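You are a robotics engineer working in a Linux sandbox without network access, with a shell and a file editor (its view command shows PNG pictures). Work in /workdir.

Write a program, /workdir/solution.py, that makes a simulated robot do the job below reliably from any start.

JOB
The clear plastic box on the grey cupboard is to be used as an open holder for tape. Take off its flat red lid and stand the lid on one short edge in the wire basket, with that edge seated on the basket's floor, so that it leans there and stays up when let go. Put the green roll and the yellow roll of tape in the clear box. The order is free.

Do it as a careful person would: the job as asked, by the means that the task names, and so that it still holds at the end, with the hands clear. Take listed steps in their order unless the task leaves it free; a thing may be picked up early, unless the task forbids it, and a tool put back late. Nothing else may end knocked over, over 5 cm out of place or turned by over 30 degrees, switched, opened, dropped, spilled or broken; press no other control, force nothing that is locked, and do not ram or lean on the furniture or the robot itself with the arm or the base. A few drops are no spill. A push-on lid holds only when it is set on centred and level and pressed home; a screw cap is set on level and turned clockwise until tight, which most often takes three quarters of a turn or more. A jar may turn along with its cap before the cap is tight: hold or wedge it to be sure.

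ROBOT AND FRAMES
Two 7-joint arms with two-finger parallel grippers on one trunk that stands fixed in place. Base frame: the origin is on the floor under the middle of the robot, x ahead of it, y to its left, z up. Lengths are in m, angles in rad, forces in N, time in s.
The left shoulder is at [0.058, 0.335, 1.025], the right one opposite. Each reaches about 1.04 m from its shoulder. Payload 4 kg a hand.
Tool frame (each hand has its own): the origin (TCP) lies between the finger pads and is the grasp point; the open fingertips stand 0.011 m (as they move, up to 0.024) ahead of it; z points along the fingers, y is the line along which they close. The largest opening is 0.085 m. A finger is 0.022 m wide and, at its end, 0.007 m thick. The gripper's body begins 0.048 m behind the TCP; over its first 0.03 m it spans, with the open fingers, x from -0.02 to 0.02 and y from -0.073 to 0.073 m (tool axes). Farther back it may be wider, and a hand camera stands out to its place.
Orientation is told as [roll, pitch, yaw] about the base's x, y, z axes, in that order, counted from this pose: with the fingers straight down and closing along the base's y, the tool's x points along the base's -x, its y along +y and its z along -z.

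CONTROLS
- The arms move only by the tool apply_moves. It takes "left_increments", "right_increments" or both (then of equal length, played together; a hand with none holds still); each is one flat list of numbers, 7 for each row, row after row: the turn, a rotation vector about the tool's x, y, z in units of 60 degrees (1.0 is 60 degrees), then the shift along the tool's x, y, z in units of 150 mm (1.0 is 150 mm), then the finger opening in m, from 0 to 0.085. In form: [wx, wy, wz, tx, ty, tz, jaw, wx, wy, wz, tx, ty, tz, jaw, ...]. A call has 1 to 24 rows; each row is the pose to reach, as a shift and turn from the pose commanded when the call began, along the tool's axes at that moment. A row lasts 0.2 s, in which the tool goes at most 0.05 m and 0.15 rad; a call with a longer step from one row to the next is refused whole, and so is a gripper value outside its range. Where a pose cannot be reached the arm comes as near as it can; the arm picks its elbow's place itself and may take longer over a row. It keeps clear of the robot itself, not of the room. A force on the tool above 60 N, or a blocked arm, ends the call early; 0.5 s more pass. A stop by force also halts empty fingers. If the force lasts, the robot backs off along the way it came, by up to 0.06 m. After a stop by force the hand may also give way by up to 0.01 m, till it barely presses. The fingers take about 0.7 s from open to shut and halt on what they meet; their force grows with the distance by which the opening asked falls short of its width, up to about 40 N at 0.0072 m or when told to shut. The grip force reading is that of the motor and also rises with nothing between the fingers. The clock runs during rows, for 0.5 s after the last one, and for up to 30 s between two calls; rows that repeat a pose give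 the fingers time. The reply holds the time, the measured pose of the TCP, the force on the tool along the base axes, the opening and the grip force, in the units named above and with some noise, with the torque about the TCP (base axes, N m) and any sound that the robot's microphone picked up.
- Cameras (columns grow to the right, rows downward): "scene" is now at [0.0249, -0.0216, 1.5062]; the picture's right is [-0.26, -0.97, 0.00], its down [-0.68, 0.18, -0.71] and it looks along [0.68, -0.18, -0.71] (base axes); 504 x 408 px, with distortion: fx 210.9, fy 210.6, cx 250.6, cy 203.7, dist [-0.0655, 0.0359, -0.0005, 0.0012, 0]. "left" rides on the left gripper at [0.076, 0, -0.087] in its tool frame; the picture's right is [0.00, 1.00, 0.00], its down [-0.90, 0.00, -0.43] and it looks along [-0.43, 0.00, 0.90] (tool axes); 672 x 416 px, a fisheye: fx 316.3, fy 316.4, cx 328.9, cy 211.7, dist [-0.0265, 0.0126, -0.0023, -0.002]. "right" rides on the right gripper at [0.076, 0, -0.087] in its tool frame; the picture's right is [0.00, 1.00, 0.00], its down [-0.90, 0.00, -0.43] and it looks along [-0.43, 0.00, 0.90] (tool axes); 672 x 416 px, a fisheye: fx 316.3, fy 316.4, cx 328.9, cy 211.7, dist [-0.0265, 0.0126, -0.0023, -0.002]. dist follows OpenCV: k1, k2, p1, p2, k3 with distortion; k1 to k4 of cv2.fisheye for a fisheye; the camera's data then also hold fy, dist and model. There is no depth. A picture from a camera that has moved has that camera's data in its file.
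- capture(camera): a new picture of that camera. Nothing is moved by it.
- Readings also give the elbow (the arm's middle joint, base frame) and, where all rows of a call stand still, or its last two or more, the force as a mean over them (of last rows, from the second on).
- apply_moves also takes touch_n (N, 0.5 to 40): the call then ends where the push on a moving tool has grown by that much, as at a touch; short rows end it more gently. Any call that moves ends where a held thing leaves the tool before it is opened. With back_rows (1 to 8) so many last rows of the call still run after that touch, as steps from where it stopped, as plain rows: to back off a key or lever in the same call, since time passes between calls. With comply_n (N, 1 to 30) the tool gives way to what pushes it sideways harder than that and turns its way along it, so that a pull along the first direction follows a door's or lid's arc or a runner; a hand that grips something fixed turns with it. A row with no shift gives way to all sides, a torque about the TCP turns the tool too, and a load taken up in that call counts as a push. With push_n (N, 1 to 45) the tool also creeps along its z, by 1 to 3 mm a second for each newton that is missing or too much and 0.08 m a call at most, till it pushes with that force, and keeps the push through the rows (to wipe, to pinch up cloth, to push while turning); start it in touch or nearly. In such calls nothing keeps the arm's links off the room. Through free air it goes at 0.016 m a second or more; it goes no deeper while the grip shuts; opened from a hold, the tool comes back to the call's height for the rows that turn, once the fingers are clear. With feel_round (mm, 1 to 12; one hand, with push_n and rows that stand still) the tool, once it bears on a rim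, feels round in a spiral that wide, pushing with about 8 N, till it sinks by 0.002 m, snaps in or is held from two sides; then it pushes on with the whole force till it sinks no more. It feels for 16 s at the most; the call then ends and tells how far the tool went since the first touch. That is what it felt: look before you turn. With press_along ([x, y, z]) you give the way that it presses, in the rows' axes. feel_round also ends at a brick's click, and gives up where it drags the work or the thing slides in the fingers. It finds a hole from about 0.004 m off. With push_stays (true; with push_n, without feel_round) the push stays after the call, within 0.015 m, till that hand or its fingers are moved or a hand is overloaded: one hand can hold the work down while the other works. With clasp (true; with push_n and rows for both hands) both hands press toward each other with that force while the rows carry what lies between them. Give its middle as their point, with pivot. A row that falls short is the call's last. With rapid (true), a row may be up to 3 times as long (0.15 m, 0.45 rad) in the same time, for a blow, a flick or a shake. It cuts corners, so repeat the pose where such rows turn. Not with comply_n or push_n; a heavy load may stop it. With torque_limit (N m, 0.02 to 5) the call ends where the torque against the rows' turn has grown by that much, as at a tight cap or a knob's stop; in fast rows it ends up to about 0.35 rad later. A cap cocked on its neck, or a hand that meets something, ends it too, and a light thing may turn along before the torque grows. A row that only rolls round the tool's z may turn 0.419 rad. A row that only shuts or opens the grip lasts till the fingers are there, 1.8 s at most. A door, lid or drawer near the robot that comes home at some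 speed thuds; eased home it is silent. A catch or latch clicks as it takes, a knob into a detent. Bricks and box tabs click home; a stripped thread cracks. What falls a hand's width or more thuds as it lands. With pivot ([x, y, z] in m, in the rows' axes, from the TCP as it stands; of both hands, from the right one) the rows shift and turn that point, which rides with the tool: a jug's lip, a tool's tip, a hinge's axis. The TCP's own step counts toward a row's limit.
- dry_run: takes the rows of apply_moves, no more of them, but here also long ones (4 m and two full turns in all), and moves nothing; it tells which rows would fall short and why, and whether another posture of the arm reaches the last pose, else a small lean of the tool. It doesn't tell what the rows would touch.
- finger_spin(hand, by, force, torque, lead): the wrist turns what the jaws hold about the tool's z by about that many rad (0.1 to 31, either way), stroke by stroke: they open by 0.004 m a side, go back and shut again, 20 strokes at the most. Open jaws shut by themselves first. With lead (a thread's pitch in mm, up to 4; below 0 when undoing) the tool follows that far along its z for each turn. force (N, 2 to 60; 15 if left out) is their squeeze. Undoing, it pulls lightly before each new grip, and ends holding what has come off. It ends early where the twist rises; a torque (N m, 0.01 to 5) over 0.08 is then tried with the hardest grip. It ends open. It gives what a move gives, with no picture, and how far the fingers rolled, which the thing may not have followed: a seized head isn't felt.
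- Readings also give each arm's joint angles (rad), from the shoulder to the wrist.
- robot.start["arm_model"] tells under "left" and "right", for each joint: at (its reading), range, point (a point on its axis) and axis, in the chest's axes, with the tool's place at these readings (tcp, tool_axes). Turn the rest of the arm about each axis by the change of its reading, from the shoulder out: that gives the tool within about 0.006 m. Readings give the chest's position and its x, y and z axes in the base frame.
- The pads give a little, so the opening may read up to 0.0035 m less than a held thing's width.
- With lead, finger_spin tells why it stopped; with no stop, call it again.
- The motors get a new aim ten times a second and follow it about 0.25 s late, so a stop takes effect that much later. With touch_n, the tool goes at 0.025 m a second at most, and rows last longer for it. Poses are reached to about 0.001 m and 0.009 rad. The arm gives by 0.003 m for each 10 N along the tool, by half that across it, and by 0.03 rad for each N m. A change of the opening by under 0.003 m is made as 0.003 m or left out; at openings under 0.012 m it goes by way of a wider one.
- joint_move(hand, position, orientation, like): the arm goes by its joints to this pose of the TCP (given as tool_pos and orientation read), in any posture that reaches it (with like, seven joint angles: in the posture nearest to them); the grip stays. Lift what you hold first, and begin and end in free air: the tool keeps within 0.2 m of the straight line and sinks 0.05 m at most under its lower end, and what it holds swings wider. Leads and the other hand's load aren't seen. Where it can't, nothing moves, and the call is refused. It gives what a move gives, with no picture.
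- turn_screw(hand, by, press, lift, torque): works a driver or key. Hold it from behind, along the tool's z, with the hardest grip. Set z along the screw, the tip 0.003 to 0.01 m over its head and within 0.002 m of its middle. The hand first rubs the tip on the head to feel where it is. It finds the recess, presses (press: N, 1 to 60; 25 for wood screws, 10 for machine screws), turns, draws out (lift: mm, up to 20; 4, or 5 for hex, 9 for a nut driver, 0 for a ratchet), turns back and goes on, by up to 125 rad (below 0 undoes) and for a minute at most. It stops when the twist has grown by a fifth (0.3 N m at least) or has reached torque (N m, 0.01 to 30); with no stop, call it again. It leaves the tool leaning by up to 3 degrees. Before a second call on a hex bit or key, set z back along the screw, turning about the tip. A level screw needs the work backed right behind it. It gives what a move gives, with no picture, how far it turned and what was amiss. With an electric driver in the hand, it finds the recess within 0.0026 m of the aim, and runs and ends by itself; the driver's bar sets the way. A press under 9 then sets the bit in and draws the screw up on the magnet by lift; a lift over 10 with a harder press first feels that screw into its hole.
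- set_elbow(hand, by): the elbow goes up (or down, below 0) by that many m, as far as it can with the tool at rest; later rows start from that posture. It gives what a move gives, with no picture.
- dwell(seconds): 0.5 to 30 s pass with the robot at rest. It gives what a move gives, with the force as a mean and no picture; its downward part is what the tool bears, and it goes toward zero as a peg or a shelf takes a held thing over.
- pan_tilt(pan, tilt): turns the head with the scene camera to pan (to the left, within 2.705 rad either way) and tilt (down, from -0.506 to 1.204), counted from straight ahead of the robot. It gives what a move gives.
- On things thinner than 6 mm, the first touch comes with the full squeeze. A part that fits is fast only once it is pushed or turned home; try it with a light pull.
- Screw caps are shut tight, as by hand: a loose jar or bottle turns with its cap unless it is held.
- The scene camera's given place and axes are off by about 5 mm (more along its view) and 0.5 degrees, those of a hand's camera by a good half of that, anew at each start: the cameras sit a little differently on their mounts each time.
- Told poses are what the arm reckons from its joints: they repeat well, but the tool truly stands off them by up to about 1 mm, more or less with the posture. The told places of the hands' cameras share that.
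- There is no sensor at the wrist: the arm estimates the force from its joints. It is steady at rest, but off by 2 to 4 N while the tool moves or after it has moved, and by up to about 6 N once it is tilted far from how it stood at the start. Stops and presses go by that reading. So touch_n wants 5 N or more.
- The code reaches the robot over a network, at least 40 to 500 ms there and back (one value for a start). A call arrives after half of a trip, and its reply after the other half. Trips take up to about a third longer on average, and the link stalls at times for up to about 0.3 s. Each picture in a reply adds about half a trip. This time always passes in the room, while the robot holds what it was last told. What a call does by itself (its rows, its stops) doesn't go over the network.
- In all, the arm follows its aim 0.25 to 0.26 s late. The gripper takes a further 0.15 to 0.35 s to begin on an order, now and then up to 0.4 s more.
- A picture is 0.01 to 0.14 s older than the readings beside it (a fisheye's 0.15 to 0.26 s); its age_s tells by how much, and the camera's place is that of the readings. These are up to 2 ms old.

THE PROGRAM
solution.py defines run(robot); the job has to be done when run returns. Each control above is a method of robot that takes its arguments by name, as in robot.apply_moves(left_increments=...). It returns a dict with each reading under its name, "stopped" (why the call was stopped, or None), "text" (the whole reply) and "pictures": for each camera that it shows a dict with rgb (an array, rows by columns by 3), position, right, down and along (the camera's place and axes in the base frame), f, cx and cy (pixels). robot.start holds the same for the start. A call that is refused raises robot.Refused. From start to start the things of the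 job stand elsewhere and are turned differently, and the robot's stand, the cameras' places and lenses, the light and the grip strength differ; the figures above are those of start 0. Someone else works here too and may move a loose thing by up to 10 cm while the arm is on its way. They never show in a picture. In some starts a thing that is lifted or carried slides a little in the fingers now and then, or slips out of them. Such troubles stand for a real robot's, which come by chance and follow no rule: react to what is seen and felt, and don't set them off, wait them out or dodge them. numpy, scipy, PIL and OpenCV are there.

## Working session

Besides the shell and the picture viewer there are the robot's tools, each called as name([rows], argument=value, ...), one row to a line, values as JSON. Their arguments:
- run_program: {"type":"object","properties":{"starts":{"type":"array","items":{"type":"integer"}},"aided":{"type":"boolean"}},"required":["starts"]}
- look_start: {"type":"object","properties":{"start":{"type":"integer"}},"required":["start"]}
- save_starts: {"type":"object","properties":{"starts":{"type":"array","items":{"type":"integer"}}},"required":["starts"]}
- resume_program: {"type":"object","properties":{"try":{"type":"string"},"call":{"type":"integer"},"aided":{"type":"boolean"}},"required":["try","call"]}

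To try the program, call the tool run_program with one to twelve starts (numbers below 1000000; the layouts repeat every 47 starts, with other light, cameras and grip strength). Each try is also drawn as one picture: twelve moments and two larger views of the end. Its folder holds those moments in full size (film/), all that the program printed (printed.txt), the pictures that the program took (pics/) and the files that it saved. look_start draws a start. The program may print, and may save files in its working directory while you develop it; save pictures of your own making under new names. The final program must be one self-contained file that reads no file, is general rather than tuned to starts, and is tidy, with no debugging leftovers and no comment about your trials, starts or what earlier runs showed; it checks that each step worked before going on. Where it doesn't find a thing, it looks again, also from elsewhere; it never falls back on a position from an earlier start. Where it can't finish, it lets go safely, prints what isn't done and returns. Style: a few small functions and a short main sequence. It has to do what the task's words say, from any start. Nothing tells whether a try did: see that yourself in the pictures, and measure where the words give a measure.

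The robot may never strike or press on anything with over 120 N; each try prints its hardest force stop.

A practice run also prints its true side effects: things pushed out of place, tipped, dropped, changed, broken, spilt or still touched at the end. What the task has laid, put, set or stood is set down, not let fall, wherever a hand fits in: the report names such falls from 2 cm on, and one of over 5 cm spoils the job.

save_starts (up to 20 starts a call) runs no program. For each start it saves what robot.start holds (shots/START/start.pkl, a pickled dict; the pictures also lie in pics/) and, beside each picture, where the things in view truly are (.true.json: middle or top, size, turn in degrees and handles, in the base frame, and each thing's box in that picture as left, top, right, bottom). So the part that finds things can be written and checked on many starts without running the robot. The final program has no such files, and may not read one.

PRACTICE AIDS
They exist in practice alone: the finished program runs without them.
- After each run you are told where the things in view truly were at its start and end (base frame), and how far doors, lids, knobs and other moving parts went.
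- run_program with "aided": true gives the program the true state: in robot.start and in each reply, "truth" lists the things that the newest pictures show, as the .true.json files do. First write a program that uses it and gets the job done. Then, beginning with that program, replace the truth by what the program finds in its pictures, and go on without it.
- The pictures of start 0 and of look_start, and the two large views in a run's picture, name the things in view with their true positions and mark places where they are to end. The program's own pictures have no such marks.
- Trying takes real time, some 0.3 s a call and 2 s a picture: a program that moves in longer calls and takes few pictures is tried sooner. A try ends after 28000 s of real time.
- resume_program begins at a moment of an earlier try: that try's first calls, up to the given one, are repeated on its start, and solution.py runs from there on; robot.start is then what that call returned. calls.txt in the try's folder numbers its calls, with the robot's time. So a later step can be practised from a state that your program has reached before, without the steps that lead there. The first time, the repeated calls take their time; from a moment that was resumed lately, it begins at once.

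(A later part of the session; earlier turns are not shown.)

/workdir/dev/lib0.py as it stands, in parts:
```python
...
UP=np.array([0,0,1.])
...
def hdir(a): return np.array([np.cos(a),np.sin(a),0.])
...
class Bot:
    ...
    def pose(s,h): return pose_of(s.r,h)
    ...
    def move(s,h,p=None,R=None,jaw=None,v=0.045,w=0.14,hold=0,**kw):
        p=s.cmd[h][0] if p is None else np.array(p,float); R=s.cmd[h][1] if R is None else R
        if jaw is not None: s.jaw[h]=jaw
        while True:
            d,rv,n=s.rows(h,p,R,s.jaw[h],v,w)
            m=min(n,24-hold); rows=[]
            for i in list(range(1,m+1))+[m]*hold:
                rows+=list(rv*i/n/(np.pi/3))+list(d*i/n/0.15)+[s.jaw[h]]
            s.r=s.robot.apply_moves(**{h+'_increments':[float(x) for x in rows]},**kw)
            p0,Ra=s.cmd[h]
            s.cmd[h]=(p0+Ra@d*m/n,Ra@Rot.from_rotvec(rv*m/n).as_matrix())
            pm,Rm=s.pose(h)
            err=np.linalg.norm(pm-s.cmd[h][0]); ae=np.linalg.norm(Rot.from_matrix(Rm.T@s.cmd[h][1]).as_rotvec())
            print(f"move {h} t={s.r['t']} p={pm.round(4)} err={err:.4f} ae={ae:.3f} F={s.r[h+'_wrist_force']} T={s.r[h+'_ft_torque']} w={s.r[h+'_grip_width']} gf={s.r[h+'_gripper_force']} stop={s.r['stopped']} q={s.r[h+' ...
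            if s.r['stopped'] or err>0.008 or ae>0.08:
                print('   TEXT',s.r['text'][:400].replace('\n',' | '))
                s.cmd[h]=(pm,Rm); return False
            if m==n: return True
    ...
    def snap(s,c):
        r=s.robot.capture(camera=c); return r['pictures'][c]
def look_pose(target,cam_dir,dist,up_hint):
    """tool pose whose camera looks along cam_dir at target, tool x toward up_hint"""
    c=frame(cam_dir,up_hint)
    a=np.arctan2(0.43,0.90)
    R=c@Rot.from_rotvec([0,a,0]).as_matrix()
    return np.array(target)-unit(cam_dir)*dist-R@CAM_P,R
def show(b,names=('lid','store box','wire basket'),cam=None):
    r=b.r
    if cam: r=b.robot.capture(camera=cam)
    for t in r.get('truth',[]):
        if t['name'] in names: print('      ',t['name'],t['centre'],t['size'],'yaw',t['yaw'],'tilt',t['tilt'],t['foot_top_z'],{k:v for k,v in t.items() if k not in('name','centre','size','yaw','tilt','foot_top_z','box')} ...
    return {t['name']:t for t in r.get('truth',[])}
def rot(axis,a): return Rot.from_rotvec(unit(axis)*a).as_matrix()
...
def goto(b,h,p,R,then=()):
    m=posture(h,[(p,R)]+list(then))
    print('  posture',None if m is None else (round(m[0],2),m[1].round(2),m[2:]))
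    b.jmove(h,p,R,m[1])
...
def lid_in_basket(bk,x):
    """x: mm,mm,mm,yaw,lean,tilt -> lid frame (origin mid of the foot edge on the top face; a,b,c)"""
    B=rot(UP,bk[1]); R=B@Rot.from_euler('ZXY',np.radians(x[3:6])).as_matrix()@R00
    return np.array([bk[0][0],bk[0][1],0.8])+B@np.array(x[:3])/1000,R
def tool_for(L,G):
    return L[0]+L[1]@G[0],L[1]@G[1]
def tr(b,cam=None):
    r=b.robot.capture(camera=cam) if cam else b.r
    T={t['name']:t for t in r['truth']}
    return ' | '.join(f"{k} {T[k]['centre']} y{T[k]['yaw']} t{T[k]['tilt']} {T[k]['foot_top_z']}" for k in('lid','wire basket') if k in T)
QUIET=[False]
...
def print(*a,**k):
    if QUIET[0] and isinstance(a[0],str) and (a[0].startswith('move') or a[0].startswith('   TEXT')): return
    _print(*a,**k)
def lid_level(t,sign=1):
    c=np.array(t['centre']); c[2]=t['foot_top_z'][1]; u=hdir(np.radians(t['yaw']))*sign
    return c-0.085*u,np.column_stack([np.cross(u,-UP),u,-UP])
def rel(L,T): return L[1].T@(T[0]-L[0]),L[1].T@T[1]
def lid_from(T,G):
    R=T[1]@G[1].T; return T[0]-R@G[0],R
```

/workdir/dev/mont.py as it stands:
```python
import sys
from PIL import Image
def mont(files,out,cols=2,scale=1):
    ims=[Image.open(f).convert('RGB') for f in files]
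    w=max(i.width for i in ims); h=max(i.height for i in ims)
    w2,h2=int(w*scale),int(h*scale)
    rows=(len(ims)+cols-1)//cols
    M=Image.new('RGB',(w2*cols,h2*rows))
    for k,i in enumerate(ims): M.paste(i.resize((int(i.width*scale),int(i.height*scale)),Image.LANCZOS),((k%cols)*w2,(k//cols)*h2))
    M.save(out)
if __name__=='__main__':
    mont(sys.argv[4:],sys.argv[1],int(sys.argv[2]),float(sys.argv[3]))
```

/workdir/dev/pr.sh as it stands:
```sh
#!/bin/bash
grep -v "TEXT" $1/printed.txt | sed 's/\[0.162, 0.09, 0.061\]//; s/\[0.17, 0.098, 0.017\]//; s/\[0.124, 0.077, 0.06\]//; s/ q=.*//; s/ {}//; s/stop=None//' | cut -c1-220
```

```bash
cd /workdir && dev/pr.sh runs/021_start13 | cut -c1-165
```

```text
       store box [0.78, -0.093, 0.83]  yaw 43.0 tilt 0 [0.8, 0.861]
       lid [0.505, 0.001, 1.042]  yaw -1.0 tilt 0 [1.034, 1.051]
       wire basket [0.876, 0.01, 0.83]  yaw 136.0 tilt 0 [0.8, 0.86]
G [-0.048, 0.1267, 0.0086] [[0.017, 0.0072, 0.9998], [0.9999, -0.0001, -0.017], [-0.0, 1.0, -0.0072]]
[0.51, 0.705, 0.101, 2.178, -3.065, 1.3, 3.061] [0.301, -0.2009, 1.3452]
[0.508, 0.705, 0.101, 2.178, -3.063, 1.299, 3.06] [0.3019, -0.2021, 1.345] 83.6
TOUCH 0 0 False n [ 0.002 -1.    -0.001] support 12.0 model 0.0 pred c [ 0.6945 -0.0094  0.897 ] lid [0.694, -0.01, 0.896] y36.0 t90 [0.811, 0.981] | wire basket [0.
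TOUCH 0 10 True n [ 0.172 -0.985  0.007] support 9.3 model 4.5 pred c [0.7072 0.     0.8929] lid [0.707, 0.0, 0.892] y26.0 t90 [0.8, 0.985] | wire basket [0.876, 0.0
TOUCH 0 20 True n [ 0.343 -0.939 -0.001] support 9.3 model 8.6 pred c [0.7197 0.0071 0.8891] lid [0.719, 0.007, 0.889] y28.0 t90 [0.792, 0.985] | wire basket [0.876,
TOUCH 0 30 True n [ 0.5   -0.866  0.001] support 14.1 model 12.5 pred c [0.7313 0.0122 0.8877] lid [0.731, 0.012, 0.887] y28.0 t90 [0.79, 0.985] | wire basket [0.876
TOUCH 0 40 True n [ 0.643 -0.766 -0.002] support 20.3 model 16.1 pred c [0.7421 0.0175 0.8854] lid [0.741, 0.017, 0.885] y29.0 t91 [0.789, 0.981] | wire basket [0.87
TOUCH 0 50 True n [ 0.767 -0.641 -0.002] support 19.1 model 22.2 pred c [0.7519 0.0238 0.8736] lid [0.752, 0.023, 0.874] y28.0 t91 [0.782, 0.965] | wire basket [0.87
TOUCH 0 60 True n [ 0.864 -0.503  0.004] support 27.0 model 30.3 pred c [0.7592 0.0266 0.8697] lid [0.759, 0.026, 0.87] y28.0 t91 [0.785, 0.955] | wire basket [0.876
TOUCH 0 75 False n [ 0.934 -0.358 -0.002] support 50.9 model 37.2 pred c [0.7613 0.0282 0.8814] lid [0.761, 0.028, 0.881] y28.0 t91 [0.806, 0.957] | wire basket [0.8
TOUCH 20 0 True n [ 0.002 -0.941  0.339] support 16.0 model 8.9 pred c [ 0.7076 -0.0326  0.8931] lid [0.707, -0.034, 0.893] y-61.0 t70 [0.809, 0.976] | wire basket [
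TOUCH -20 0 True n [-0.001 -0.941 -0.339] support 5.1 model 0.0 pred c [0.6794 0.0188 0.8879] lid [0.679, 0.018, 0.888] y117.0 t110 [0.805, 0.971] | wire basket [0.8
TOUCH 40 0 True n [-0.    -0.768  0.64 ] support 20.7 model 16.6 pred c [ 0.7195 -0.0541  0.8806] lid [0.719, -0.055, 0.88] y-61.0 t50 [0.809, 0.952] | wire basket [
TOUCH -40 0 True n [-0.005 -0.767 -0.642] support -0.5 model 0.1 pred c [0.6665 0.0427 0.8702] lid [0.666, 0.042, 0.871] y118.0 t130 [0.8, 0.942] | wire basket [0.87
TOUCH 20 45 True n [ 0.667 -0.661  0.343] support 24.7 model 25.6 pred c [0.7565 0.0029 0.878 ] lid [0.752, -0.001, 0.876] y12.0 t72 [0.786, 0.966] | wire basket [0.
TOUCH -20 45 True n [ 0.664 -0.665 -0.343] support 12.2 model 16.6 pred c [0.7375 0.0384 0.8716] lid [0.733, 0.034, 0.871] y44.0 t112 [0.782, 0.96] | wire basket [0.
```

```bash
cd /workdir && cat > dev/e19.py <<'EOF'
def run(robot):
    b=Bot(robot); b.jaw={'left':0.04,'right':0.0}; h='right'; QUIET[0]=True
    T=show(b,cam='left'); L=lid_level(T['lid']); G=rel(L,b.pose(h)); print('G',G[0].round(4).tolist(),G[1].round(4).tolist())
    b.move('left',*look_pose([0.74,-0.1,0.85],[0.3,-0.8,-0.5],0.3,UP))
    def box():
        t=[t for t in robot.capture(camera='left')['truth'] if t['name']=='store box'][0]
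        return np.array(t['centre']),np.radians(t['yaw'])
    first=True
    for yaw,bs in((0,(45,35,30,25,20,15,10,5,2)),(-30,(40,25,15,8)),(30,(40,25,15,8))):
      for bb in bs:
        c,a=box(); u=hdir(a); w=min(49,bb+13) if bb>10 else 23
        def at(gap):
            L=lid_in_basket((c,a),[0,0,61-bb,yaw,0,0]); n=L[1].T@u
            s=max(n@[w,0,cc] for cc in(0,17))/1000
            side=L[1]@[w/1000,0,0.0085]; side=side-u*(side@u)
            return tool_for((L[0]-u*(0.081+s+gap)-side,L[1]),G)
        if first:
            p,R=at(0.02); b.move(h,p+0.1*UP,rot(UP,0.1)@R); 
            try: goto(b,h,p+0.1*UP,R)
            except Exception as e: print(e)
            first=False
        ok=b.move(h,*at(0.016)); ok&=b.move(h,*at(-0.002),v=0.002,hold=2)
        c2,a2=box(); Lm=lid_from(b.pose(h),G); u=hdir(a2); n=Lm[1].T@u
        print('PUSH',yaw,bb,ok,'b',round((0.861-Lm[0][2])*1000,1),'n',n.round(3),'support',round(((c2-Lm[0])@u-0.081)*1000,1),'moved',round((c2-c)@u*1000,1),round(np.degrees(a2)),(Lm[0]+Lm[1]@[0,0.085,0.0085]).round(4),tr(b,'left')[:50])
        b.move(h,*at(0.016))
EOF
cat dev/lib0.py dev/e19.py > solution.py
```

```text
(no output)
```

resume_program(try="runs/019_start13", call=45, aided=true)

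```text
start 13: the program ran to its end; ended at 173 s after 106 calls; force stops 0; side effects: none; picture: runs/022_start13/film.png
truly, at the start (base frame, m): store box middle [0.78, -0.094, 0.83], turned 43.0 degrees; lid middle [0.78, -0.094, 0.859], turned 43.0 degrees; wire basket middle [0.876, 0.01, 0.83], turned 136.0 degrees; insulating tape middle [0.615, -0.105, 0.809], turned -49.0 degrees; insulating tape middle [0.544, -0.203, 0.809], turned 36.0 degrees
truly, at the end (base frame, m): store box middle [0.781, -0.091, 0.83], turned 43.0 degrees; lid middle [0.658, -0.207, 0.862], turned 43.0 degrees; wire basket middle [0.876, 0.01, 0.83], turned 136.0 degrees; insulating tape middle [0.615, -0.105, 0.809], turned -49.0 degrees; insulating tape middle [0.544, -0.203, 0.809], turned 36.0 degrees; ultrasonic cleaner middle [1.028, 0.153, 0.861], turned -137.0 degrees; cleaner lid middle [1.034, 0.147, 0.926], turned to -0.0 degrees (shut 0.0, open 105.0); ultrasonic cleaner cord middle [1.087, -0.022, 0.836]; ultrasonic cleaner plug middle [1.105, -0.075, 0.98], turned -137.0 degrees
truly, parts that move: cleaner lid turns from 0 (shut) to 105 (open) degrees: -0 at the start, -0 to -0 on the way, -0 at the end
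1.    0.001 0.001] support 48.5 moved 1.4 43 [ 0.6867 -0.1806  0.901 ] lid [0.686, -0.181, 0.901] y58.0 t90 [0.816, 0.986
PUSH 0 35 False b 34.6 n [1.    0.001 0.004] support 47.0 moved 0.7 43 [ 0.6881 -0.1789  0.9114] lid [0.658, -0.207, 0.862] y43.0 t90 [0.792, 0.932
PUSH 0 30 True b 30.2 n [1.    0.001 0.003] support 41.2 moved 0.0 43 [ 0.6918 -0.1745  0.9158] lid [0.658, -0.207, 0.862] y43.0 t90 [0.792, 0.932
PUSH 0 25 True b 25.0 n [1.    0.001 0.001] support 36.4 moved 0.0 43 [ 0.695  -0.1708  0.921 ] lid [0.658, -0.207, 0.862] y43.0 t90 [0.792, 0.932
PUSH 0 20 True b 19.5 n [1.    0.001 0.003] support 31.3 moved 0.0 43 [ 0.6991 -0.1677  0.9265] lid [0.658, -0.207, 0.862] y43.0 t90 [0.792, 0.932
PUSH 0 15 True b 15.1 n [1.    0.001 0.004] support 26.1 moved 0.0 43 [ 0.7029 -0.1642  0.9309] lid [0.658, -0.207, 0.862] y43.0 t90 [0.792, 0.932
PUSH 0 10 True b 9.7 n [1.    0.001 0.004] support 21.2 moved 0.0 43 [ 0.706  -0.1603  0.9363] lid [0.658, -0.207, 0.862] y43.0 t90 [0.792, 0.932
PUSH 0 5 True b 5.1 n [1.    0.001 0.003] support 21.0 moved 0.0 43 [ 0.706  -0.1601  0.9409] lid [0.658, -0.207, 0.862] y43.0 t90 [0.792, 0.932
PUSH 0 2 True b 2.2 n [1.    0.001 0.003] support 21.3 moved 0.0 43 [ 0.7062 -0.1607  0.9438] lid [0.658, -0.207, 0.862] y43.0 t90 [0.792, 0.932
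PUSH -30 40 False b 35.4 n [ 0.904  0.    -0.428] support 39.4 moved 0.0 43 [ 0.676  -0.1603  0.9106] lid [0.658, -0.207, 0.862] y43.0 t90 [0.792, 0.932
PUSH -30 25 False b 32.1 n [ 0.9    0.    -0.435] support 39.8 moved 0.0 43 [ 0.6777 -0.1627  0.9139] lid [0.658, -0.207, 0.862] y43.0 t90 [0.792, 0.932
PUSH -30 15 False b 26.8 n [ 0.901  0.001 -0.433] support 38.1 moved 0.0 43 [ 0.6805 -0.1631  0.9192] lid [0.658, -0.207, 0.862] y43.0 t90 [0.792, 0.932
PUSH -30 8 False b 18.9 n [ 0.898  0.002 -0.441] support 36.3 moved 0.0 43 [ 0.6841 -0.1643  0.9271] lid [0.658, -0.207, 0.862] y43.0 t90 [0.792, 0.932
PUSH 30 40 False b 42.6 n [0.894 0.007 0.447] support 59.5 moved 0.0 43 [ 0.6802 -0.1824  0.9032] lid [0.658, -0.207, 0.862] y43.0 t90 [0.792, 0.932
PUSH 30 25 False b 37.5 n [0.877 0.016 0.479] support 55.7 moved 0.0 43 [ 0.6756 -0.1705  0.9081] lid [0.658, -0.207, 0.862] y43.0 t90 [0.792, 0.932
PUSH 30 15 False b 26.9 n [0.873 0.017 0.487] support 46.5 moved 0.0 43 [ 0.6805 -0.162   0.9187] lid [0.658, -0.207, 0.862] y43.0 t90 [0.792, 0.932
PUSH 30 8 False b 16.4 n [0.872 0.013 0.49 ] support 38.3 moved 0.0 43 [ 0.6859 -0.1563  0.9292] lid [0.658, -0.207, 0.862] y43.0 t90 [0.792, 0.932
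```

```bash
cd /workdir && dev/pr.sh runs/022_start13 | cut -c1-165 | head -12
```

```text
       store box [0.78, -0.093, 0.83]  yaw 43.0 tilt 0 [0.8, 0.861]
       lid [0.505, 0.001, 1.042]  yaw -1.0 tilt 0 [1.034, 1.051]
       wire basket [0.876, 0.01, 0.83]  yaw 136.0 tilt 0 [0.8, 0.86]
G [-0.048, 0.1267, 0.0086] [[0.017, 0.0072, 0.9998], [0.9999, -0.0001, -0.017], [-0.0, 1.0, -0.0072]]
  posture (np.float64(0.37), array([-0.63,  0.75, -0.45,  2.13,  1.12, -1.14, -0.14]), (0.3, True))
it found no way there; nothing moved
PUSH 0 45 True b 45.0 n [1.    0.001 0.001] support 48.5 moved 1.4 43 [ 0.6867 -0.1806  0.901 ] lid [0.686, -0.181, 0.901] y58.0 t90 [0.816, 0.986
PUSH 0 35 False b 34.6 n [1.    0.001 0.004] support 47.0 moved 0.7 43 [ 0.6881 -0.1789  0.9114] lid [0.658, -0.207, 0.862] y43.0 t90 [0.792, 0.932
PUSH 0 30 True b 30.2 n [1.    0.001 0.003] support 41.2 moved 0.0 43 [ 0.6918 -0.1745  0.9158] lid [0.658, -0.207, 0.862] y43.0 t90 [0.792, 0.932
PUSH 0 25 True b 25.0 n [1.    0.001 0.001] support 36.4 moved 0.0 43 [ 0.695  -0.1708  0.921 ] lid [0.658, -0.207, 0.862] y43.0 t90 [0.792, 0.932
PUSH 0 20 True b 19.5 n [1.    0.001 0.003] support 31.3 moved 0.0 43 [ 0.6991 -0.1677  0.9265] lid [0.658, -0.207, 0.862] y43.0 t90 [0.792, 0.932
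PUSH 0 15 True b 15.1 n [1.    0.001 0.004] support 26.1 moved 0.0 43 [ 0.7029 -0.1642  0.9309] lid [0.658, -0.207, 0.862] y43.0 t90 [0.792, 0.932
```

```bash
cd /workdir && ls runs/022_start13/pics | head -40; sed -n 46,70p runs/022_start13/calls.txt; python3 dev/mont.py m.png 3 1 $(ls runs/022_start13/pics/*left.png | sed -n 3,8p)
```

```text
060_right.json
060_right.png
061_left.json
061_left.png
063_left.json
063_left.png
069_left.json
069_left.png
070_left.json
070_left.png
073_left.json
073_left.png
077_left.json
077_left.png
078_left.json
078_left.png
080_left.json
080_left.png
084_left.json
084_left.png
085_left.json
085_left.png
087_left.json
087_left.png
090_left.json
090_left.png
091_left.json
091_left.png
094_left.json
094_left.png
097_left.json
097_left.png
098_left.json
098_left.png
101_left.json
101_left.png
104_left.json
104_left.png
105_left.json
105_left.png
46 75.7 s capture
47 78.7 s apply_moves
48 78.8 s capture
49 82.2 s apply_moves
50 84.0 s apply_moves
51 87.0 s apply_moves
52 87.1 s capture
53 87.2 s capture
54 88.1 s apply_moves
55 88.2 s capture
56 89.3 s apply_moves
57 92.3 s apply_moves
58 92.4 s capture
59 92.5 s capture
60 93.4 s apply_moves
61 93.5 s capture
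62 94.3 s apply_moves
63 97.3 s apply_moves
64 97.4 s capture
65 97.5 s capture
66 98.4 s apply_moves
67 98.5 s capture
68 99.3 s apply_moves
69 102.3 s apply_moves
70 102.4 s capture
```

View /workdir/m.png

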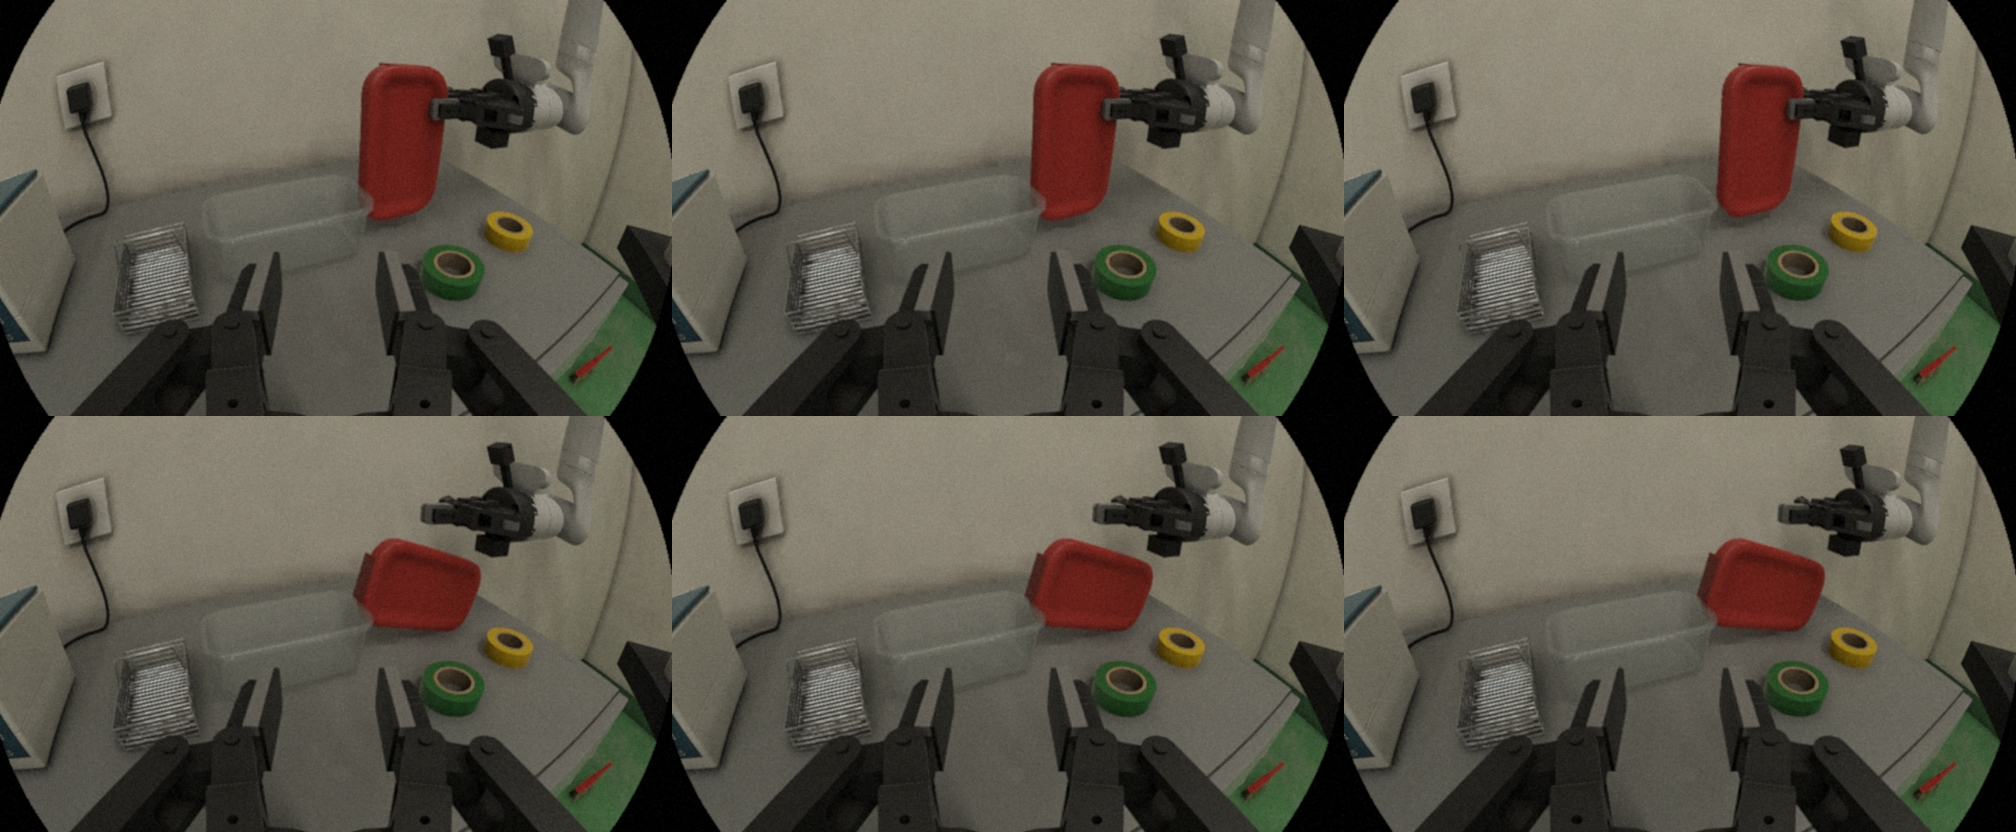

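```bash
cd /workdir && python3 - <<'EOF'
s=open('dev/lib0.py').read()
s=s.replace("print('   TEXT',s.r['text'][:400].replace('\\n',' | '))","print('   STOP',s.r['stopped'],'err',round(err,4),round(ae,3),s.r[h+'_joint angles'])")
open('dev/lib0.py','w').write(s)
s=open('dev/e19.py').read()
s=s.replace("(45,35,30,25,20,15,10,5,2)","(30,25,20,15,10,5,2,35)").replace("(-30,(40,25,15,8)),(30,(40,25,15,8))","(-25,(25,15,8)),(20,(25,15,8))")
s=s.replace("""            try: goto(b,h,p+0.1*UP,R)
            except Exception as e: print(e)
""","")
open('dev/e19.py','w').write(s)
EOF
cat dev/lib0.py dev/e19.py > solution.py
```

```text
(no output)
```

resume_program(try="runs/019_start13", call=45, aided=true)

```text
start 13: the program ran to its end; ended at 155 s after 87 calls; force stops 0; side effects: store box was pushed out of place; store box/cap is still touched; picture: runs/023_start13/film.png
truly, at the start (base frame, m): store box middle [0.78, -0.094, 0.83], turned 43.0 degrees; lid middle [0.78, -0.094, 0.859], turned 43.0 degrees; wire basket middle [0.876, 0.01, 0.83], turned 136.0 degrees; insulating tape middle [0.615, -0.105, 0.809], turned -49.0 degrees; insulating tape middle [0.544, -0.203, 0.809], turned 36.0 degrees
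truly, at the end (base frame, m): store box middle [0.827, -0.05, 0.83], turned 40.0 degrees; lid middle [0.736, -0.138, 0.936], turned 62.0 degrees; wire basket middle [0.904, 0.034, 0.83], turned 139.0 degrees; insulating tape middle [0.615, -0.105, 0.809], turned -49.0 degrees; insulating tape middle [0.544, -0.203, 0.809], turned 36.0 degrees; ultrasonic cleaner middle [1.028, 0.153, 0.861], turned -137.0 degrees; cleaner lid middle [1.034, 0.147, 0.926], turned to -0.0 degrees (shut 0.0, open 105.0); ultrasonic cleaner plug middle [1.105, -0.075, 0.98], turned -137.0 degrees; ultrasonic cleaner cord middle [1.087, -0.022, 0.836]
truly, parts that move: cleaner lid turns from 0 (shut) to 105 (open) degrees: -0 at the start, -0 to -0 on the way, -0 at the end
       store box [0.78, -0.093, 0.83] [0.162, 0.09, 0.061] yaw 43.0 tilt 0 [0.8, 0.861] {}
       lid [0.505, 0.001, 1.042] [0.17, 0.098, 0.017] yaw -1.0 tilt 0 [1.034, 1.051] {}
       wire basket [0.876, 0.01, 0.83] [0.124, 0.077, 0.06] yaw 136.0 tilt 0 [0.8, 0.86] {}
G [-0.048, 0.1267, 0.0086] [[0.017, 0.0072, 0.9998], [0.9999, -0.0001, -0.017], [-0.0, 1.0, -0.0072]]
PUSH 0 30 True b 29.4 n [1.    0.001 0.02 ] support 45.9 moved 5.0 42 [ 0.6906 -0.1756  0.9166] lid [0.69, -0.177, 0.915] y41.0 t90 [0.828, 1.001]
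PUSH 0 25 True b 24.1 n [1.    0.001 0.004] support 43.1 moved 7.1 42 [ 0.6967 -0.1678  0.9219] lid [0.696, -0.17, 0.92] y41.0 t90 [0.834, 1.006] 
PUSH 0 20 True b 19.3 n [1.    0.001 0.02 ] support 38.0 moved 6.4 41 [ 0.7051 -0.1598  0.9267] lid [0.704, -0.161, 0.925] y41.0 t90 [0.838, 1.011
PUSH 0 15 True b 14.2 n [1.    0.001 0.003] support 32.9 moved 6.4 41 [ 0.7127 -0.1512  0.9318] lid [0.712, -0.153, 0.93] y39.0 t90 [0.843, 1.016]
PUSH 0 10 True b 8.7 n [1.    0.001 0.021] support 26.3 moved 5.0 40 [ 0.7218 -0.1437  0.9373] lid [0.721, -0.145, 0.935] y39.0 t90 [0.849, 1.022
PUSH 0 5 True b 4.7 n [1.    0.002 0.003] support 21.9 moved 0.8 40 [ 0.7244 -0.139   0.9413] lid [0.723, -0.141, 0.939] y39.0 t90 [0.853, 1.026
PUSH 0 2 True b 1.6 n [1.    0.001 0.003] support 20.8 moved 0.0 40 [ 0.7256 -0.1388  0.9444] lid [0.725, -0.141, 0.943] y39.0 t90 [0.856, 1.029
PUSH 0 35 True b 34.1 n [ 1.    -0.     0.002] support 46.4 moved 0.6 40 [ 0.7066 -0.1551  0.9119] lid [0.706, -0.157, 0.91] y39.0 t90 [0.823, 0.996]
PUSH -25 25 True b 24.8 n [ 0.932 -0.    -0.363] support 39.9 moved 5.0 40 [ 0.704  -0.139   0.9212] lid [0.702, -0.14, 0.919] y25.0 t90 [0.833, 1.005]
PUSH -25 15 True b 14.7 n [ 0.932 -0.002 -0.363] support 29.5 moved 5.0 40 [ 0.7183 -0.1323  0.9313] lid [0.716, -0.134, 0.929] y25.0 t90 [0.843, 1.015
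PUSH -25 8 True b 8.7 n [ 0.934 -0.003 -0.357] support 23.6 moved 3.5 40 [ 0.7259 -0.1268  0.9372] lid [0.724, -0.128, 0.935] y12.0 t90 [0.848, 1.021
PUSH 20 25 True b 24.6 n [ 0.919 -0.001  0.394] support 47.1 moved 7.7 40 [ 0.7325 -0.1491  0.9214] lid [0.733, -0.151, 0.92] y61.0 t90 [0.833, 1.006]
PUSH 20 15 True b 14.8 n [ 0.919 -0.001  0.393] support 37.2 moved 7.0 40 [ 0.7419 -0.134   0.9312] lid [0.742, -0.136, 0.929] y61.0 t90 [0.843, 1.015
PUSH 20 8 True b 7.2 n [ 0.919 -0.002  0.394] support 30.2 moved 4.2 40 [ 0.7487 -0.1247  0.9388] lid [0.749, -0.127, 0.937] y63.0 t90 [0.85, 1.023]
```

```bash
cd /workdir && dev/pr.sh runs/023_start13 | cut -c1-200 | head -16
```

```text
       store box [0.78, -0.093, 0.83]  yaw 43.0 tilt 0 [0.8, 0.861]
       lid [0.505, 0.001, 1.042]  yaw -1.0 tilt 0 [1.034, 1.051]
       wire basket [0.876, 0.01, 0.83]  yaw 136.0 tilt 0 [0.8, 0.86]
G [-0.048, 0.1267, 0.0086] [[0.017, 0.0072, 0.9998], [0.9999, -0.0001, -0.017], [-0.0, 1.0, -0.0072]]
PUSH 0 30 True b 29.4 n [1.    0.001 0.02 ] support 45.9 moved 5.0 42 [ 0.6906 -0.1756  0.9166] lid [0.69, -0.177, 0.915] y41.0 t90 [0.828, 1.001]
PUSH 0 25 True b 24.1 n [1.    0.001 0.004] support 43.1 moved 7.1 42 [ 0.6967 -0.1678  0.9219] lid [0.696, -0.17, 0.92] y41.0 t90 [0.834, 1.006] 
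PUSH 0 20 True b 19.3 n [1.    0.001 0.02 ] support 38.0 moved 6.4 41 [ 0.7051 -0.1598  0.9267] lid [0.704, -0.161, 0.925] y41.0 t90 [0.838, 1.011
PUSH 0 15 True b 14.2 n [1.    0.001 0.003] support 32.9 moved 6.4 41 [ 0.7127 -0.1512  0.9318] lid [0.712, -0.153, 0.93] y39.0 t90 [0.843, 1.016]
PUSH 0 10 True b 8.7 n [1.    0.001 0.021] support 26.3 moved 5.0 40 [ 0.7218 -0.1437  0.9373] lid [0.721, -0.145, 0.935] y39.0 t90 [0.849, 1.022
PUSH 0 5 True b 4.7 n [1.    0.002 0.003] support 21.9 moved 0.8 40 [ 0.7244 -0.139   0.9413] lid [0.723, -0.141, 0.939] y39.0 t90 [0.853, 1.026
PUSH 0 2 True b 1.6 n [1.    0.001 0.003] support 20.8 moved 0.0 40 [ 0.7256 -0.1388  0.9444] lid [0.725, -0.141, 0.943] y39.0 t90 [0.856, 1.029
PUSH 0 35 True b 34.1 n [ 1.    -0.     0.002] support 46.4 moved 0.6 40 [ 0.7066 -0.1551  0.9119] lid [0.706, -0.157, 0.91] y39.0 t90 [0.823, 0.996]
PUSH -25 25 True b 24.8 n [ 0.932 -0.    -0.363] support 39.9 moved 5.0 40 [ 0.704  -0.139   0.9212] lid [0.702, -0.14, 0.919] y25.0 t90 [0.833, 1.005]
PUSH -25 15 True b 14.7 n [ 0.932 -0.002 -0.363] support 29.5 moved 5.0 40 [ 0.7183 -0.1323  0.9313] lid [0.716, -0.134, 0.929] y25.0 t90 [0.843, 1.015
PUSH -25 8 True b 8.7 n [ 0.934 -0.003 -0.357] support 23.6 moved 3.5 40 [ 0.7259 -0.1268  0.9372] lid [0.724, -0.128, 0.935] y12.0 t90 [0.848, 1.021
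PUSH 20 25 True b 24.6 n [ 0.919 -0.001  0.394] support 47.1 moved 7.7 40 [ 0.7325 -0.1491  0.9214] lid [0.733, -0.151, 0.92] y61.0 t90 [0.833, 1.006]
```

```bash
cd /workdir && cat > dev/fit2.py <<'EOF'
import numpy as np, sys
from scipy.optimize import minimize
from scipy.spatial.transform import Rotation as Rot
# lid frame (mm): a along short edge, b along long axis from the foot edge, c thickness (0 top face, 17 skirt edge)
R00=np.array([[1,0,0],[0,0,-1],[0,1,0.]])
def seg(p,q,n): return np.linspace(p,q,n)
LX,LY,H,FL=57,33.5,32,7
def basket():
    P=[]
    for o in(0,5):
        L,W=LX+o,LY+o
        P+=[seg([-L,W,H],[L,W,H],120),seg([-L,-W,H],[L,-W,H],120),seg([L,-W,H],[L,W,H],70),seg([-L,-W,H],[-L,W,H],70)]
    P=np.vstack(P); r=np.zeros(len(P))
    Q=np.vstack([seg([0,36,30],[0,30,58.5],30),seg([0,-36,30],[0,-30,58.5],30),seg([0,-30,58.5],[0,30,58.5],60)])
    return np.vstack([P,Q]),np.r_[r,np.full(len(Q),1.6)]
B,BR=basket()
def sdf(Q):
    a=np.abs(Q[:,0]); b=np.abs(Q[:,1]-85); c=Q[:,2]
    body=np.max([a-49,b-85,(a+b-104)/np.sqrt(2),-c,c-17],0)
    flap=np.max([a-25,b-85.5,83-b,6-c,c-28],0)
    return np.minimum(body,flap)
LP=np.array([[s*a,b,c] for s in(1,-1) for a,b in((19,0),(49,30)) for c in(0,17)]+[[s*25,-.5,c] for s in(1,-1) for c in(6,28)],float)
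def pose(x): return Rot.from_euler('ZXY',np.radians(x[3:6])).as_matrix()@R00, np.array(x[:3],float)
def parts(x,cl=0.0):
    R,t=pose(x); d=sdf((B-t)@R)-BR
    W=LP@R.T+t
    ins=np.maximum(np.abs(W[:,0])-LX,np.abs(W[:,1])-LY)
    wall=np.minimum(ins+cl,H-W[:,2]+cl)
    foot=np.maximum(np.abs(t[0])-LX,abs(t[1])-LY)
    pen=np.sum(np.minimum(d-cl,0)**2)+np.sum(np.minimum(W[:,2]-FL,0)**2)+np.sum(np.maximum(wall,0)**2)+max(foot,0)**2
    hl=W[LP[:,0]>0,2].min()-FL; hr=W[LP[:,0]<0,2].min()-FL
    return pen,hl,hr,np.degrees(np.arccos(R[2,1])),np.degrees(np.arcsin(R[2,0])),d.min(),t+R@[0,85,7]
def solve(x0,mode,lean,cl=0):
    def f(x,w):
        pen,hl,hr,tilt,*_=parts(x,cl)
        return (min(hl,hr)+0.1*max(hl,hr) if mode=='low' else max(hl,hr))+w*pen+max(0,tilt-lean)**2
    x=np.array(x0,float)
    for w in(0.05,1,10):
        x=minimize(f,x,args=(w,),method='Nelder-Mead',options=dict(maxfev=600,initial_simplex=x+np.vstack([np.zeros(6),np.eye(6)*(5 if w<1 else 1.5)]))).x
    return f(x,10),x,parts(x,cl)
if __name__=='__main__':
    np.set_printoptions(suppress=True,linewidth=200)
    rng=np.random.default_rng(0)
    for mode in sys.argv[1:]:
      for lean in(5,15,25,35,45):
        res=[]
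        for k in range(20):
            x0=[rng.uniform(15,45),rng.uniform(-15,15),15,rng.choice([50,-130])+rng.uniform(-30,30),rng.uniform(-lean,lean),rng.uniform(-lean,lean)]
            res.append(solve(x0,mode,lean))
        res.sort(key=lambda r:r[0])
        seen=[]
        for r in res:
            if any(np.abs(r[1][3:]-s).max()<12 for s in seen): continue
            seen.append(r[1][3:]); print(mode,lean,round(r[0],1),r[1].round(1),np.round(r[2][:-1],1),r[2][-1].round(0),flush=True)
            if len(seen)==3: break
EOF
(python3 dev/fit2.py edge > /tmp/a.txt & python3 dev/fit2.py low > /tmp/b.txt; wait); cat /tmp/a.txt /tmp/b.txt
```

```text
edge 5 7.5 [  41.2   -5.5   17.5 -120.1    5.2   -0. ] [ 0.   7.5  7.5  5.2  0.  -0. ] [ 29.   2. 102.]
edge 5 8.0 [20.4  5.2 17.9 62.   5.2  0. ] [ 0.   7.9  7.9  5.2 -0.  -0. ] [ 33.  -2. 102.]
edge 5 9.1 [14.5  2.2 19.1 81.   5.1 -0. ] [ 0.   9.   9.   5.1  0.  -0. ] [ 29.  -0. 103.]
edge 15 4.5 [19.9  8.3 19.2 58.  15.1  0. ] [ 0.   4.4  4.4 15.1 -0.  -0. ] [44. -7. 99.]
edge 15 5.4 [  45.    -7.3   20.1 -117.2   15.1    0. ] [ 0.   5.3  5.3 15.1 -0.  -0. ] [ 19.   6. 100.]
edge 15 8.5 [  35.3   -2.3   15.2 -121.8  -10.8   -0.7] [ 0.   8.4  8.  10.8  0.7 -0. ] [ 43.  -6. 100.]
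edge 25 2.5 [17.  10.7 21.8 57.5 25.1  0. ] [ 0.   2.4  2.4 25.1 -0.  -0. ] [ 53. -12.  96.]
edge 25 3.9 [  48.9   -8.4   23.  -112.7   24.7   -0. ] [ 0.   3.9  3.9 24.7  0.  -0. ] [10.  8. 97.]
edge 25 6.5 [  42.3   -6.4   18.4 -119.5    9.    -0. ] [ 0.   6.5  6.5  9.   0.  -0. ] [ 25.   4. 101.]
edge 35 1.3 [14.2 13.  24.8 57.1 35.   0. ] [ 0.   1.3  1.3 35.  -0.  -0. ] [ 60. -17.  90.]
edge 35 4.0 [  49.9   -8.2   24.  -111.7   26.8    0. ] [ 0.   4.   4.  26.8 -0.  -0. ] [ 8.  8. 97.]
edge 35 8.5 [  32.9   -2.2   14.7 -122.1  -14.9   -2.2] [ 0.   8.5  7.  15.   2.2 -0. ] [47. -7. 99.]
edge 45 1.1 [12.9 14.2 26.6 56.9 40.4  0. ] [ 0.   1.1  1.1 40.4 -0.  -0. ] [ 64. -19.  87.]
edge 45 1.2 [  12.6  -14.8   27.3 -236.2   42.1    0. ] [ 0.   1.2  1.2 42.1 -0.  -0. ] [64. 20. 86.]
edge 45 1.3 [ 12.4 -15.   27.7 124.   42.9   0. ] [ 0.   1.3  1.3 42.9 -0.  -0. ] [65. 20. 85.]
low 5 7.6 [  42.4   -2.9   17.5 -120.1    4.1    3.2] [ 0.   6.5  9.3  5.2 -3.2 -0. ] [ 29.  -0. 102.]
low 5 7.7 [20.3  2.8 17.6 60.6  4.1  3.2] [ 0.   6.7  9.5  5.2 -3.2 -0. ] [ 34.   1. 102.]
low 5 9.1 [26.3 -1.  18.9 83.6  4.1  3.3] [ 0.   7.9 10.8  5.2 -3.3 -0. ] [ 40.   2. 103.]
low 15 3.3 [16.7  2.3 19.4 58.3 13.4  7.3] [ 0.   2.4  8.5 15.2 -7.1 -0. ] [ 45.  -2. 100.]
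low 15 4.8 [  42.3  -11.6   20.6 -118.4   13.9   -6.1] [ 0.   9.   3.9 15.1  5.9 -0. ] [ 23.   9. 101.]
low 15 7.0 [  30.3   -9.4   16.5 -122.   -10.9  -10.4] [ 0.  12.8  5.7 15.  10.2 -0. ] [ 46.  -1. 100.]
low 25 0.6 [12.8  5.1 21.7 57.7 24.   7.4] [ 0.  -0.   5.8 25.  -6.8 -0. ] [53. -7. 96.]
low 25 2.1 [20.8 14.2 22.8 57.7 24.5 -5.6] [ 0.   5.9  1.5 25.1  5.1 -0. ] [ 51. -15.  97.]
low 25 2.4 [  49.8   -0.8   22.4 -114.6   20.2    9.2] [ 0.   1.5  9.  22.2 -8.7 -0. ] [12.  2. 99.]
low 35 0.2 [12.4  9.8 23.7 57.4 32.4  3.6] [ 0.  -0.   2.6 32.6 -3.  -0. ] [ 59. -13.  92.]
low 35 0.3 [ 12.4  -9.2  23.3 122.6  31.1  -4. ] [ 0.   3.  -0.1 31.3  3.4 -0. ] [58. 13. 92.]
low 35 2.4 [  49.8   -0.8   22.4 -114.6   20.2    9.2] [ 0.   1.5  9.  22.2 -8.7 -0. ] [12.  2. 99.]
low 45 0.2 [12.4  9.8 23.7 57.4 32.4  3.6] [ 0.  -0.   2.6 32.6 -3.  -0. ] [ 59. -13.  92.]
low 45 0.5 [  -8.4   -6.4   25.5 -120.5   34.3    6.6] [ 0.  -0.   4.7 34.8 -5.5 -0. ] [-59.  12.  91.]
low 45 2.4 [  49.6   -0.5   22.2 -114.9   19.6    9.6] [ 0.   1.4  9.3 21.7 -9.  -0. ] [12.  1. 99.]
```

```bash
cd /workdir && cat > dev/e20.py <<'EOF'
def run(robot):
    b=Bot(robot); b.jaw={'left':0.04,'right':0.0}; h='right'; QUIET[0]=True
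    T=show(b,cam='left'); L=lid_level(T['lid']); G=rel(L,b.pose(h)); print('G',G[0].round(4).tolist(),G[1].round(4).tolist())
    b.move('left',b.cmd['left'][0]+[0.05,0.08,0.05])
    b.move('left',*look_pose([0.865,0.02,0.845],[0.55,-0.7,-0.45],0.19,UP))
    bk=((0.876,0.01),np.radians(136-180))
    b.move(h,*tool_for(lid_in_basket(bk,[-32,0,90,63,0,0]),G)); print(tr(b,'left'),b.r['right_joint angles'])
EOF
cat dev/lib0.py dev/e20.py > solution.py
cat > dev/e21.py <<'EOF'
G=(np.array([-0.048,0.1267,0.0086]),np.array([[0.017,0.0072,0.9998],[0.9999,-0.0001,-0.017],[-0.0,1.0,-0.0072]]))
bk=((0.876,0.01),np.radians(136-180))
def run(robot):
    b=Bot(robot); b.jaw={'left':0.04,'right':0.0}; h='right'; QUIET[0]=True
    L=lid_in_basket(bk,X)
    def at(s): return tool_for((L[0]+L[1][:,1]*s/1000,L[1]),G)
    b.move(h,*at(60)); b.move(h,*at(22),v=0.01,hold=2); F0=np.array(b.r[h+'_wrist_force'])
    for s in (14,8,4,2,0,-1.5,-3,-4.5,-6):
        b.move(h,*at(s),v=0.002,hold=2); F=np.array(b.r[h+'_wrist_force'])-F0
        Lm=lid_from(b.pose(h),G)
        print(s,F.round(1),(Lm[0]+Lm[1]@[0,0.085,0.0085]).round(4),tr(b))
        if F[2]>FMAX: break
    b.snap('left')
    for j in(0.021,0.028,0.04,0.06):
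        b.move(h,jaw=j,hold=2); print('jaw',j,tr(b))
    p,R=b.cmd[h]; b.move(h,p-0.06*R[:,2],v=0.02); print(tr(b,'left')); b.r=robot.dwell(seconds=5); print(tr(b,h))
    b.move('left',*look_pose([0.865,0.02,0.82],[0.75,-0.35,-0.55],0.15,UP)); b.snap('left')
EOF
```

```text
(no output)
```

resume_program(try="runs/019_start13", call=45, aided=true)

```text
start 13: the program ran to its end; ended at 85 s after 5 calls; force stops 0; side effects: store box/cap is still touched; picture: runs/024_start13/film.png
truly, at the start (base frame, m): store box middle [0.78, -0.094, 0.83], turned 43.0 degrees; lid middle [0.78, -0.094, 0.859], turned 43.0 degrees; wire basket middle [0.876, 0.01, 0.83], turned 136.0 degrees; insulating tape middle [0.615, -0.105, 0.809], turned -49.0 degrees; insulating tape middle [0.544, -0.203, 0.809], turned 36.0 degrees
truly, at the end (base frame, m): store box middle [0.78, -0.093, 0.83], turned 43.0 degrees; lid middle [0.855, 0.023, 0.971], turned 20.0 degrees; wire basket middle [0.876, 0.01, 0.83], turned 136.0 degrees; insulating tape middle [0.615, -0.105, 0.809], turned -49.0 degrees; insulating tape middle [0.544, -0.203, 0.809], turned 36.0 degrees; buffed ring middle [0.807, 0.09, 0.801], turned 53.0 degrees; buffed ring middle [0.824, 0.123, 0.801], turned -47.0 degrees; cleaner timer dial middle [0.942, 0.186, 0.862], turned to 0.0 degrees (shut 0.0, open 150.0); ultrasonic cleaner middle [1.028, 0.153, 0.861], turned -137.0 degrees; cleaner start key middle [1.002, 0.228, 0.856], slid to -0.0 (shut 0.0, open 0.002); cleaner lid middle [1.034, 0.147, 0.926], turned to -0.0 degrees (shut 0.0, open 105.0); ultrasonic cleaner cord middle [1.087, -0.022, 0.836]; ultrasonic cleaner plug middle [1.105, -0.075, 0.98], turned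 -137.0 degrees
truly, parts that move: cleaner lid turns from 0 (shut) to 105 (open) degrees: -0 at the start, -0 to -0 on the way, -0 at the end; cleaner timer dial turns from 0 (shut) to 150 (open) degrees: 0 at the start, 0 to 0 on the way, 0 at the end; cleaner start key slides from 0 (shut) to 2 (open) mm: -0 at the start, -0 to -0 on the way, -0 at the end
       store box [0.78, -0.093, 0.83] [0.162, 0.09, 0.061] yaw 43.0 tilt 0 [0.8, 0.861] {}
       lid [0.505, 0.001, 1.042] [0.17, 0.098, 0.017] yaw -1.0 tilt 0 [1.034, 1.051] {}
       wire basket [0.876, 0.01, 0.83] [0.124, 0.077, 0.06] yaw 136.0 tilt 0 [0.8, 0.86] {}
G [-0.048, 0.1267, 0.0086] [[0.017, 0.0072, 0.9998], [0.9999, -0.0001, -0.017], [-0.0, 1.0, -0.0072]]
lid [0.855, 0.023, 0.971] y20.0 t90 [0.885, 1.058] | wire basket [0.876, 0.01, 0.83] y136.0 t0 [0.8, 0.86] [-0.068, 1.243, -1.051, 1.585, -0.084, -1.066, 1.007]
```

```bash
cd /workdir && tail -3 runs/024_start13/calls.txt; (cat dev/lib0.py; echo 'X=[-47,7.8,21.5,65,20,0]; FMAX=3'; cat dev/e21.py) > solution.py
```

```text
48 80.1 s apply_moves
49 85.2 s apply_moves
50 85.2 s capture
```

resume_program(try="runs/024_start13", call=50, aided=true)

```text
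start 13: the program ran to its end; ended at 119 s after 22 calls; force stops 0; side effects: basket is still touched; picture: runs/025_start13/film.png
truly, at the start (base frame, m): store box middle [0.78, -0.094, 0.83], turned 43.0 degrees; lid middle [0.78, -0.094, 0.859], turned 43.0 degrees; wire basket middle [0.876, 0.01, 0.83], turned 136.0 degrees; insulating tape middle [0.615, -0.105, 0.809], turned -49.0 degrees; insulating tape middle [0.544, -0.203, 0.809], turned 36.0 degrees
truly, at the end (base frame, m): store box middle [0.78, -0.093, 0.83], turned 43.0 degrees; lid middle [0.917, -0.025, 0.855], turned -34.0 degrees; wire basket middle [0.887, 0.0, 0.838], turned 143.0 degrees; insulating tape middle [0.615, -0.105, 0.809], turned -49.0 degrees; buffed ring middle [0.824, 0.123, 0.801], turned -47.0 degrees; cleaner timer dial middle [0.942, 0.186, 0.862], turned to 0.0 degrees (shut 0.0, open 150.0); ultrasonic cleaner middle [1.028, 0.153, 0.861], turned -137.0 degrees; cleaner lid middle [1.034, 0.147, 0.926], turned to -0.0 degrees (shut 0.0, open 105.0); cleaner start key middle [1.002, 0.228, 0.856], slid to -0.0 (shut 0.0, open 0.002); ultrasonic cleaner cord middle [1.087, -0.022, 0.836]; ultrasonic cleaner plug middle [1.105, -0.075, 0.98], turned -137.0 degrees
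truly, parts that move: cleaner lid turns from 0 (shut) to 105 (open) degrees: -0 at the start, -0 to -0 on the way, -0 at the end; cleaner timer dial turns from 0 (shut) to 150 (open) degrees: 0 at the start, 0 to 0 on the way, 0 at the end; cleaner start key slides from 0 (shut) to 2 (open) mm: -0 at the start, -0 to -0 on the way, -0 at the end
14 [ 0.2 -0.3 -0.8] [0.8629 0.009  0.9117] lid [0.862, 0.009, 0.911] y-69.0 t70 [0.829, 0.994] | wire basket [0.877, 0.01, 0.83] y136.0 t0 [0.8, 0.86]
8 [ 1.  -0.3 -1.4] [0.8617 0.0111 0.9059] lid [0.861, 0.011, 0.906] y-69.0 t70 [0.823, 0.988] | wire basket [0.877, 0.01, 0.83] y136.0 t0 [0.8, 0.86]
4 [ 0.4 -0.7 -1.1] [0.8614 0.0124 0.9026] lid [0.861, 0.012, 0.902] y-69.0 t70 [0.82, 0.985] | wire basket [0.877, 0.01, 0.83] y136.0 t0 [0.8, 0.86]
2 [-0.3 -0.7 -0.2] [0.8613 0.0124 0.9004] lid [0.861, 0.012, 0.9] y-69.0 t70 [0.817, 0.983] | wire basket [0.877, 0.01, 0.83] y136.0 t0 [0.8, 0.86]
0 [ 0.3 -1.3 -0.2] [0.8616 0.0138 0.8984] lid [0.861, 0.013, 0.898] y-69.0 t70 [0.816, 0.981] | wire basket [0.877, 0.01, 0.83] y136.0 t0 [0.8, 0.86]
-1.5 [ 0.9 -1.1  1.2] [0.8616 0.0137 0.8979] lid [0.861, 0.013, 0.898] y-69.0 t70 [0.815, 0.98] | wire basket [0.877, 0.009, 0.83] y136.0 t0 [0.8, 0.861]
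-3 [ 0.  -1.4  1.9] [0.8612 0.0144 0.8971] lid [0.86, 0.014, 0.897] y-69.0 t69 [0.814, 0.979] | wire basket [0.876, 0.01, 0.83] y137.0 t0 [0.8, 0.86]
-4.5 [-0.3 -1.8  3. ] [0.8613 0.0147 0.8971] lid [0.86, 0.014, 0.897] y-70.0 t69 [0.814, 0.979] | wire basket [0.876, 0.01, 0.83] y137.0 t0 [0.8, 0.86]
-6 [0.4 0.2 5.2] [0.861  0.0146 0.8971] lid [0.86, 0.014, 0.897] y-71.0 t69 [0.814, 0.979] | wire basket [0.876, 0.01, 0.83] y137.0 t0 [0.8, 0.86]
jaw 0.021 lid [0.862, 0.011, 0.895] y-69.0 t67 [0.812, 0.978] | wire basket [0.876, 0.011, 0.83] y137.0 t0 [0.8, 0.86]
jaw 0.028 lid [0.862, 0.01, 0.894] y-69.0 t66 [0.812, 0.977] | wire basket [0.876, 0.011, 0.83] y137.0 t0 [0.8, 0.86]
jaw 0.04 lid [0.864, 0.007, 0.893] y-69.0 t63 [0.812, 0.974] | wire basket [0.876, 0.011, 0.83] y136.0 t0 [0.8, 0.86]
jaw 0.06 lid [0.866, 0.003, 0.89] y-69.0 t58 [0.812, 0.969] | wire basket [0.876, 0.01, 0.83] y136.0 t0 [0.8, 0.86]
lid [0.903, -0.018, 0.845] y-40.0 t19 [0.809, 0.881] | wire basket [0.876, 0.01, 0.83] y135.0 t0 [0.8, 0.86]
lid [0.903, -0.018, 0.845] y-40.0 t19 [0.809, 0.881] | wire basket [0.876, 0.01, 0.83] y135.0 t0 [0.8, 0.86]
   STOP None err 0.0267 0.01 [-0.03, 1.318, -0.56, 1.527, 0.239, -0.96, 0.459]
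```

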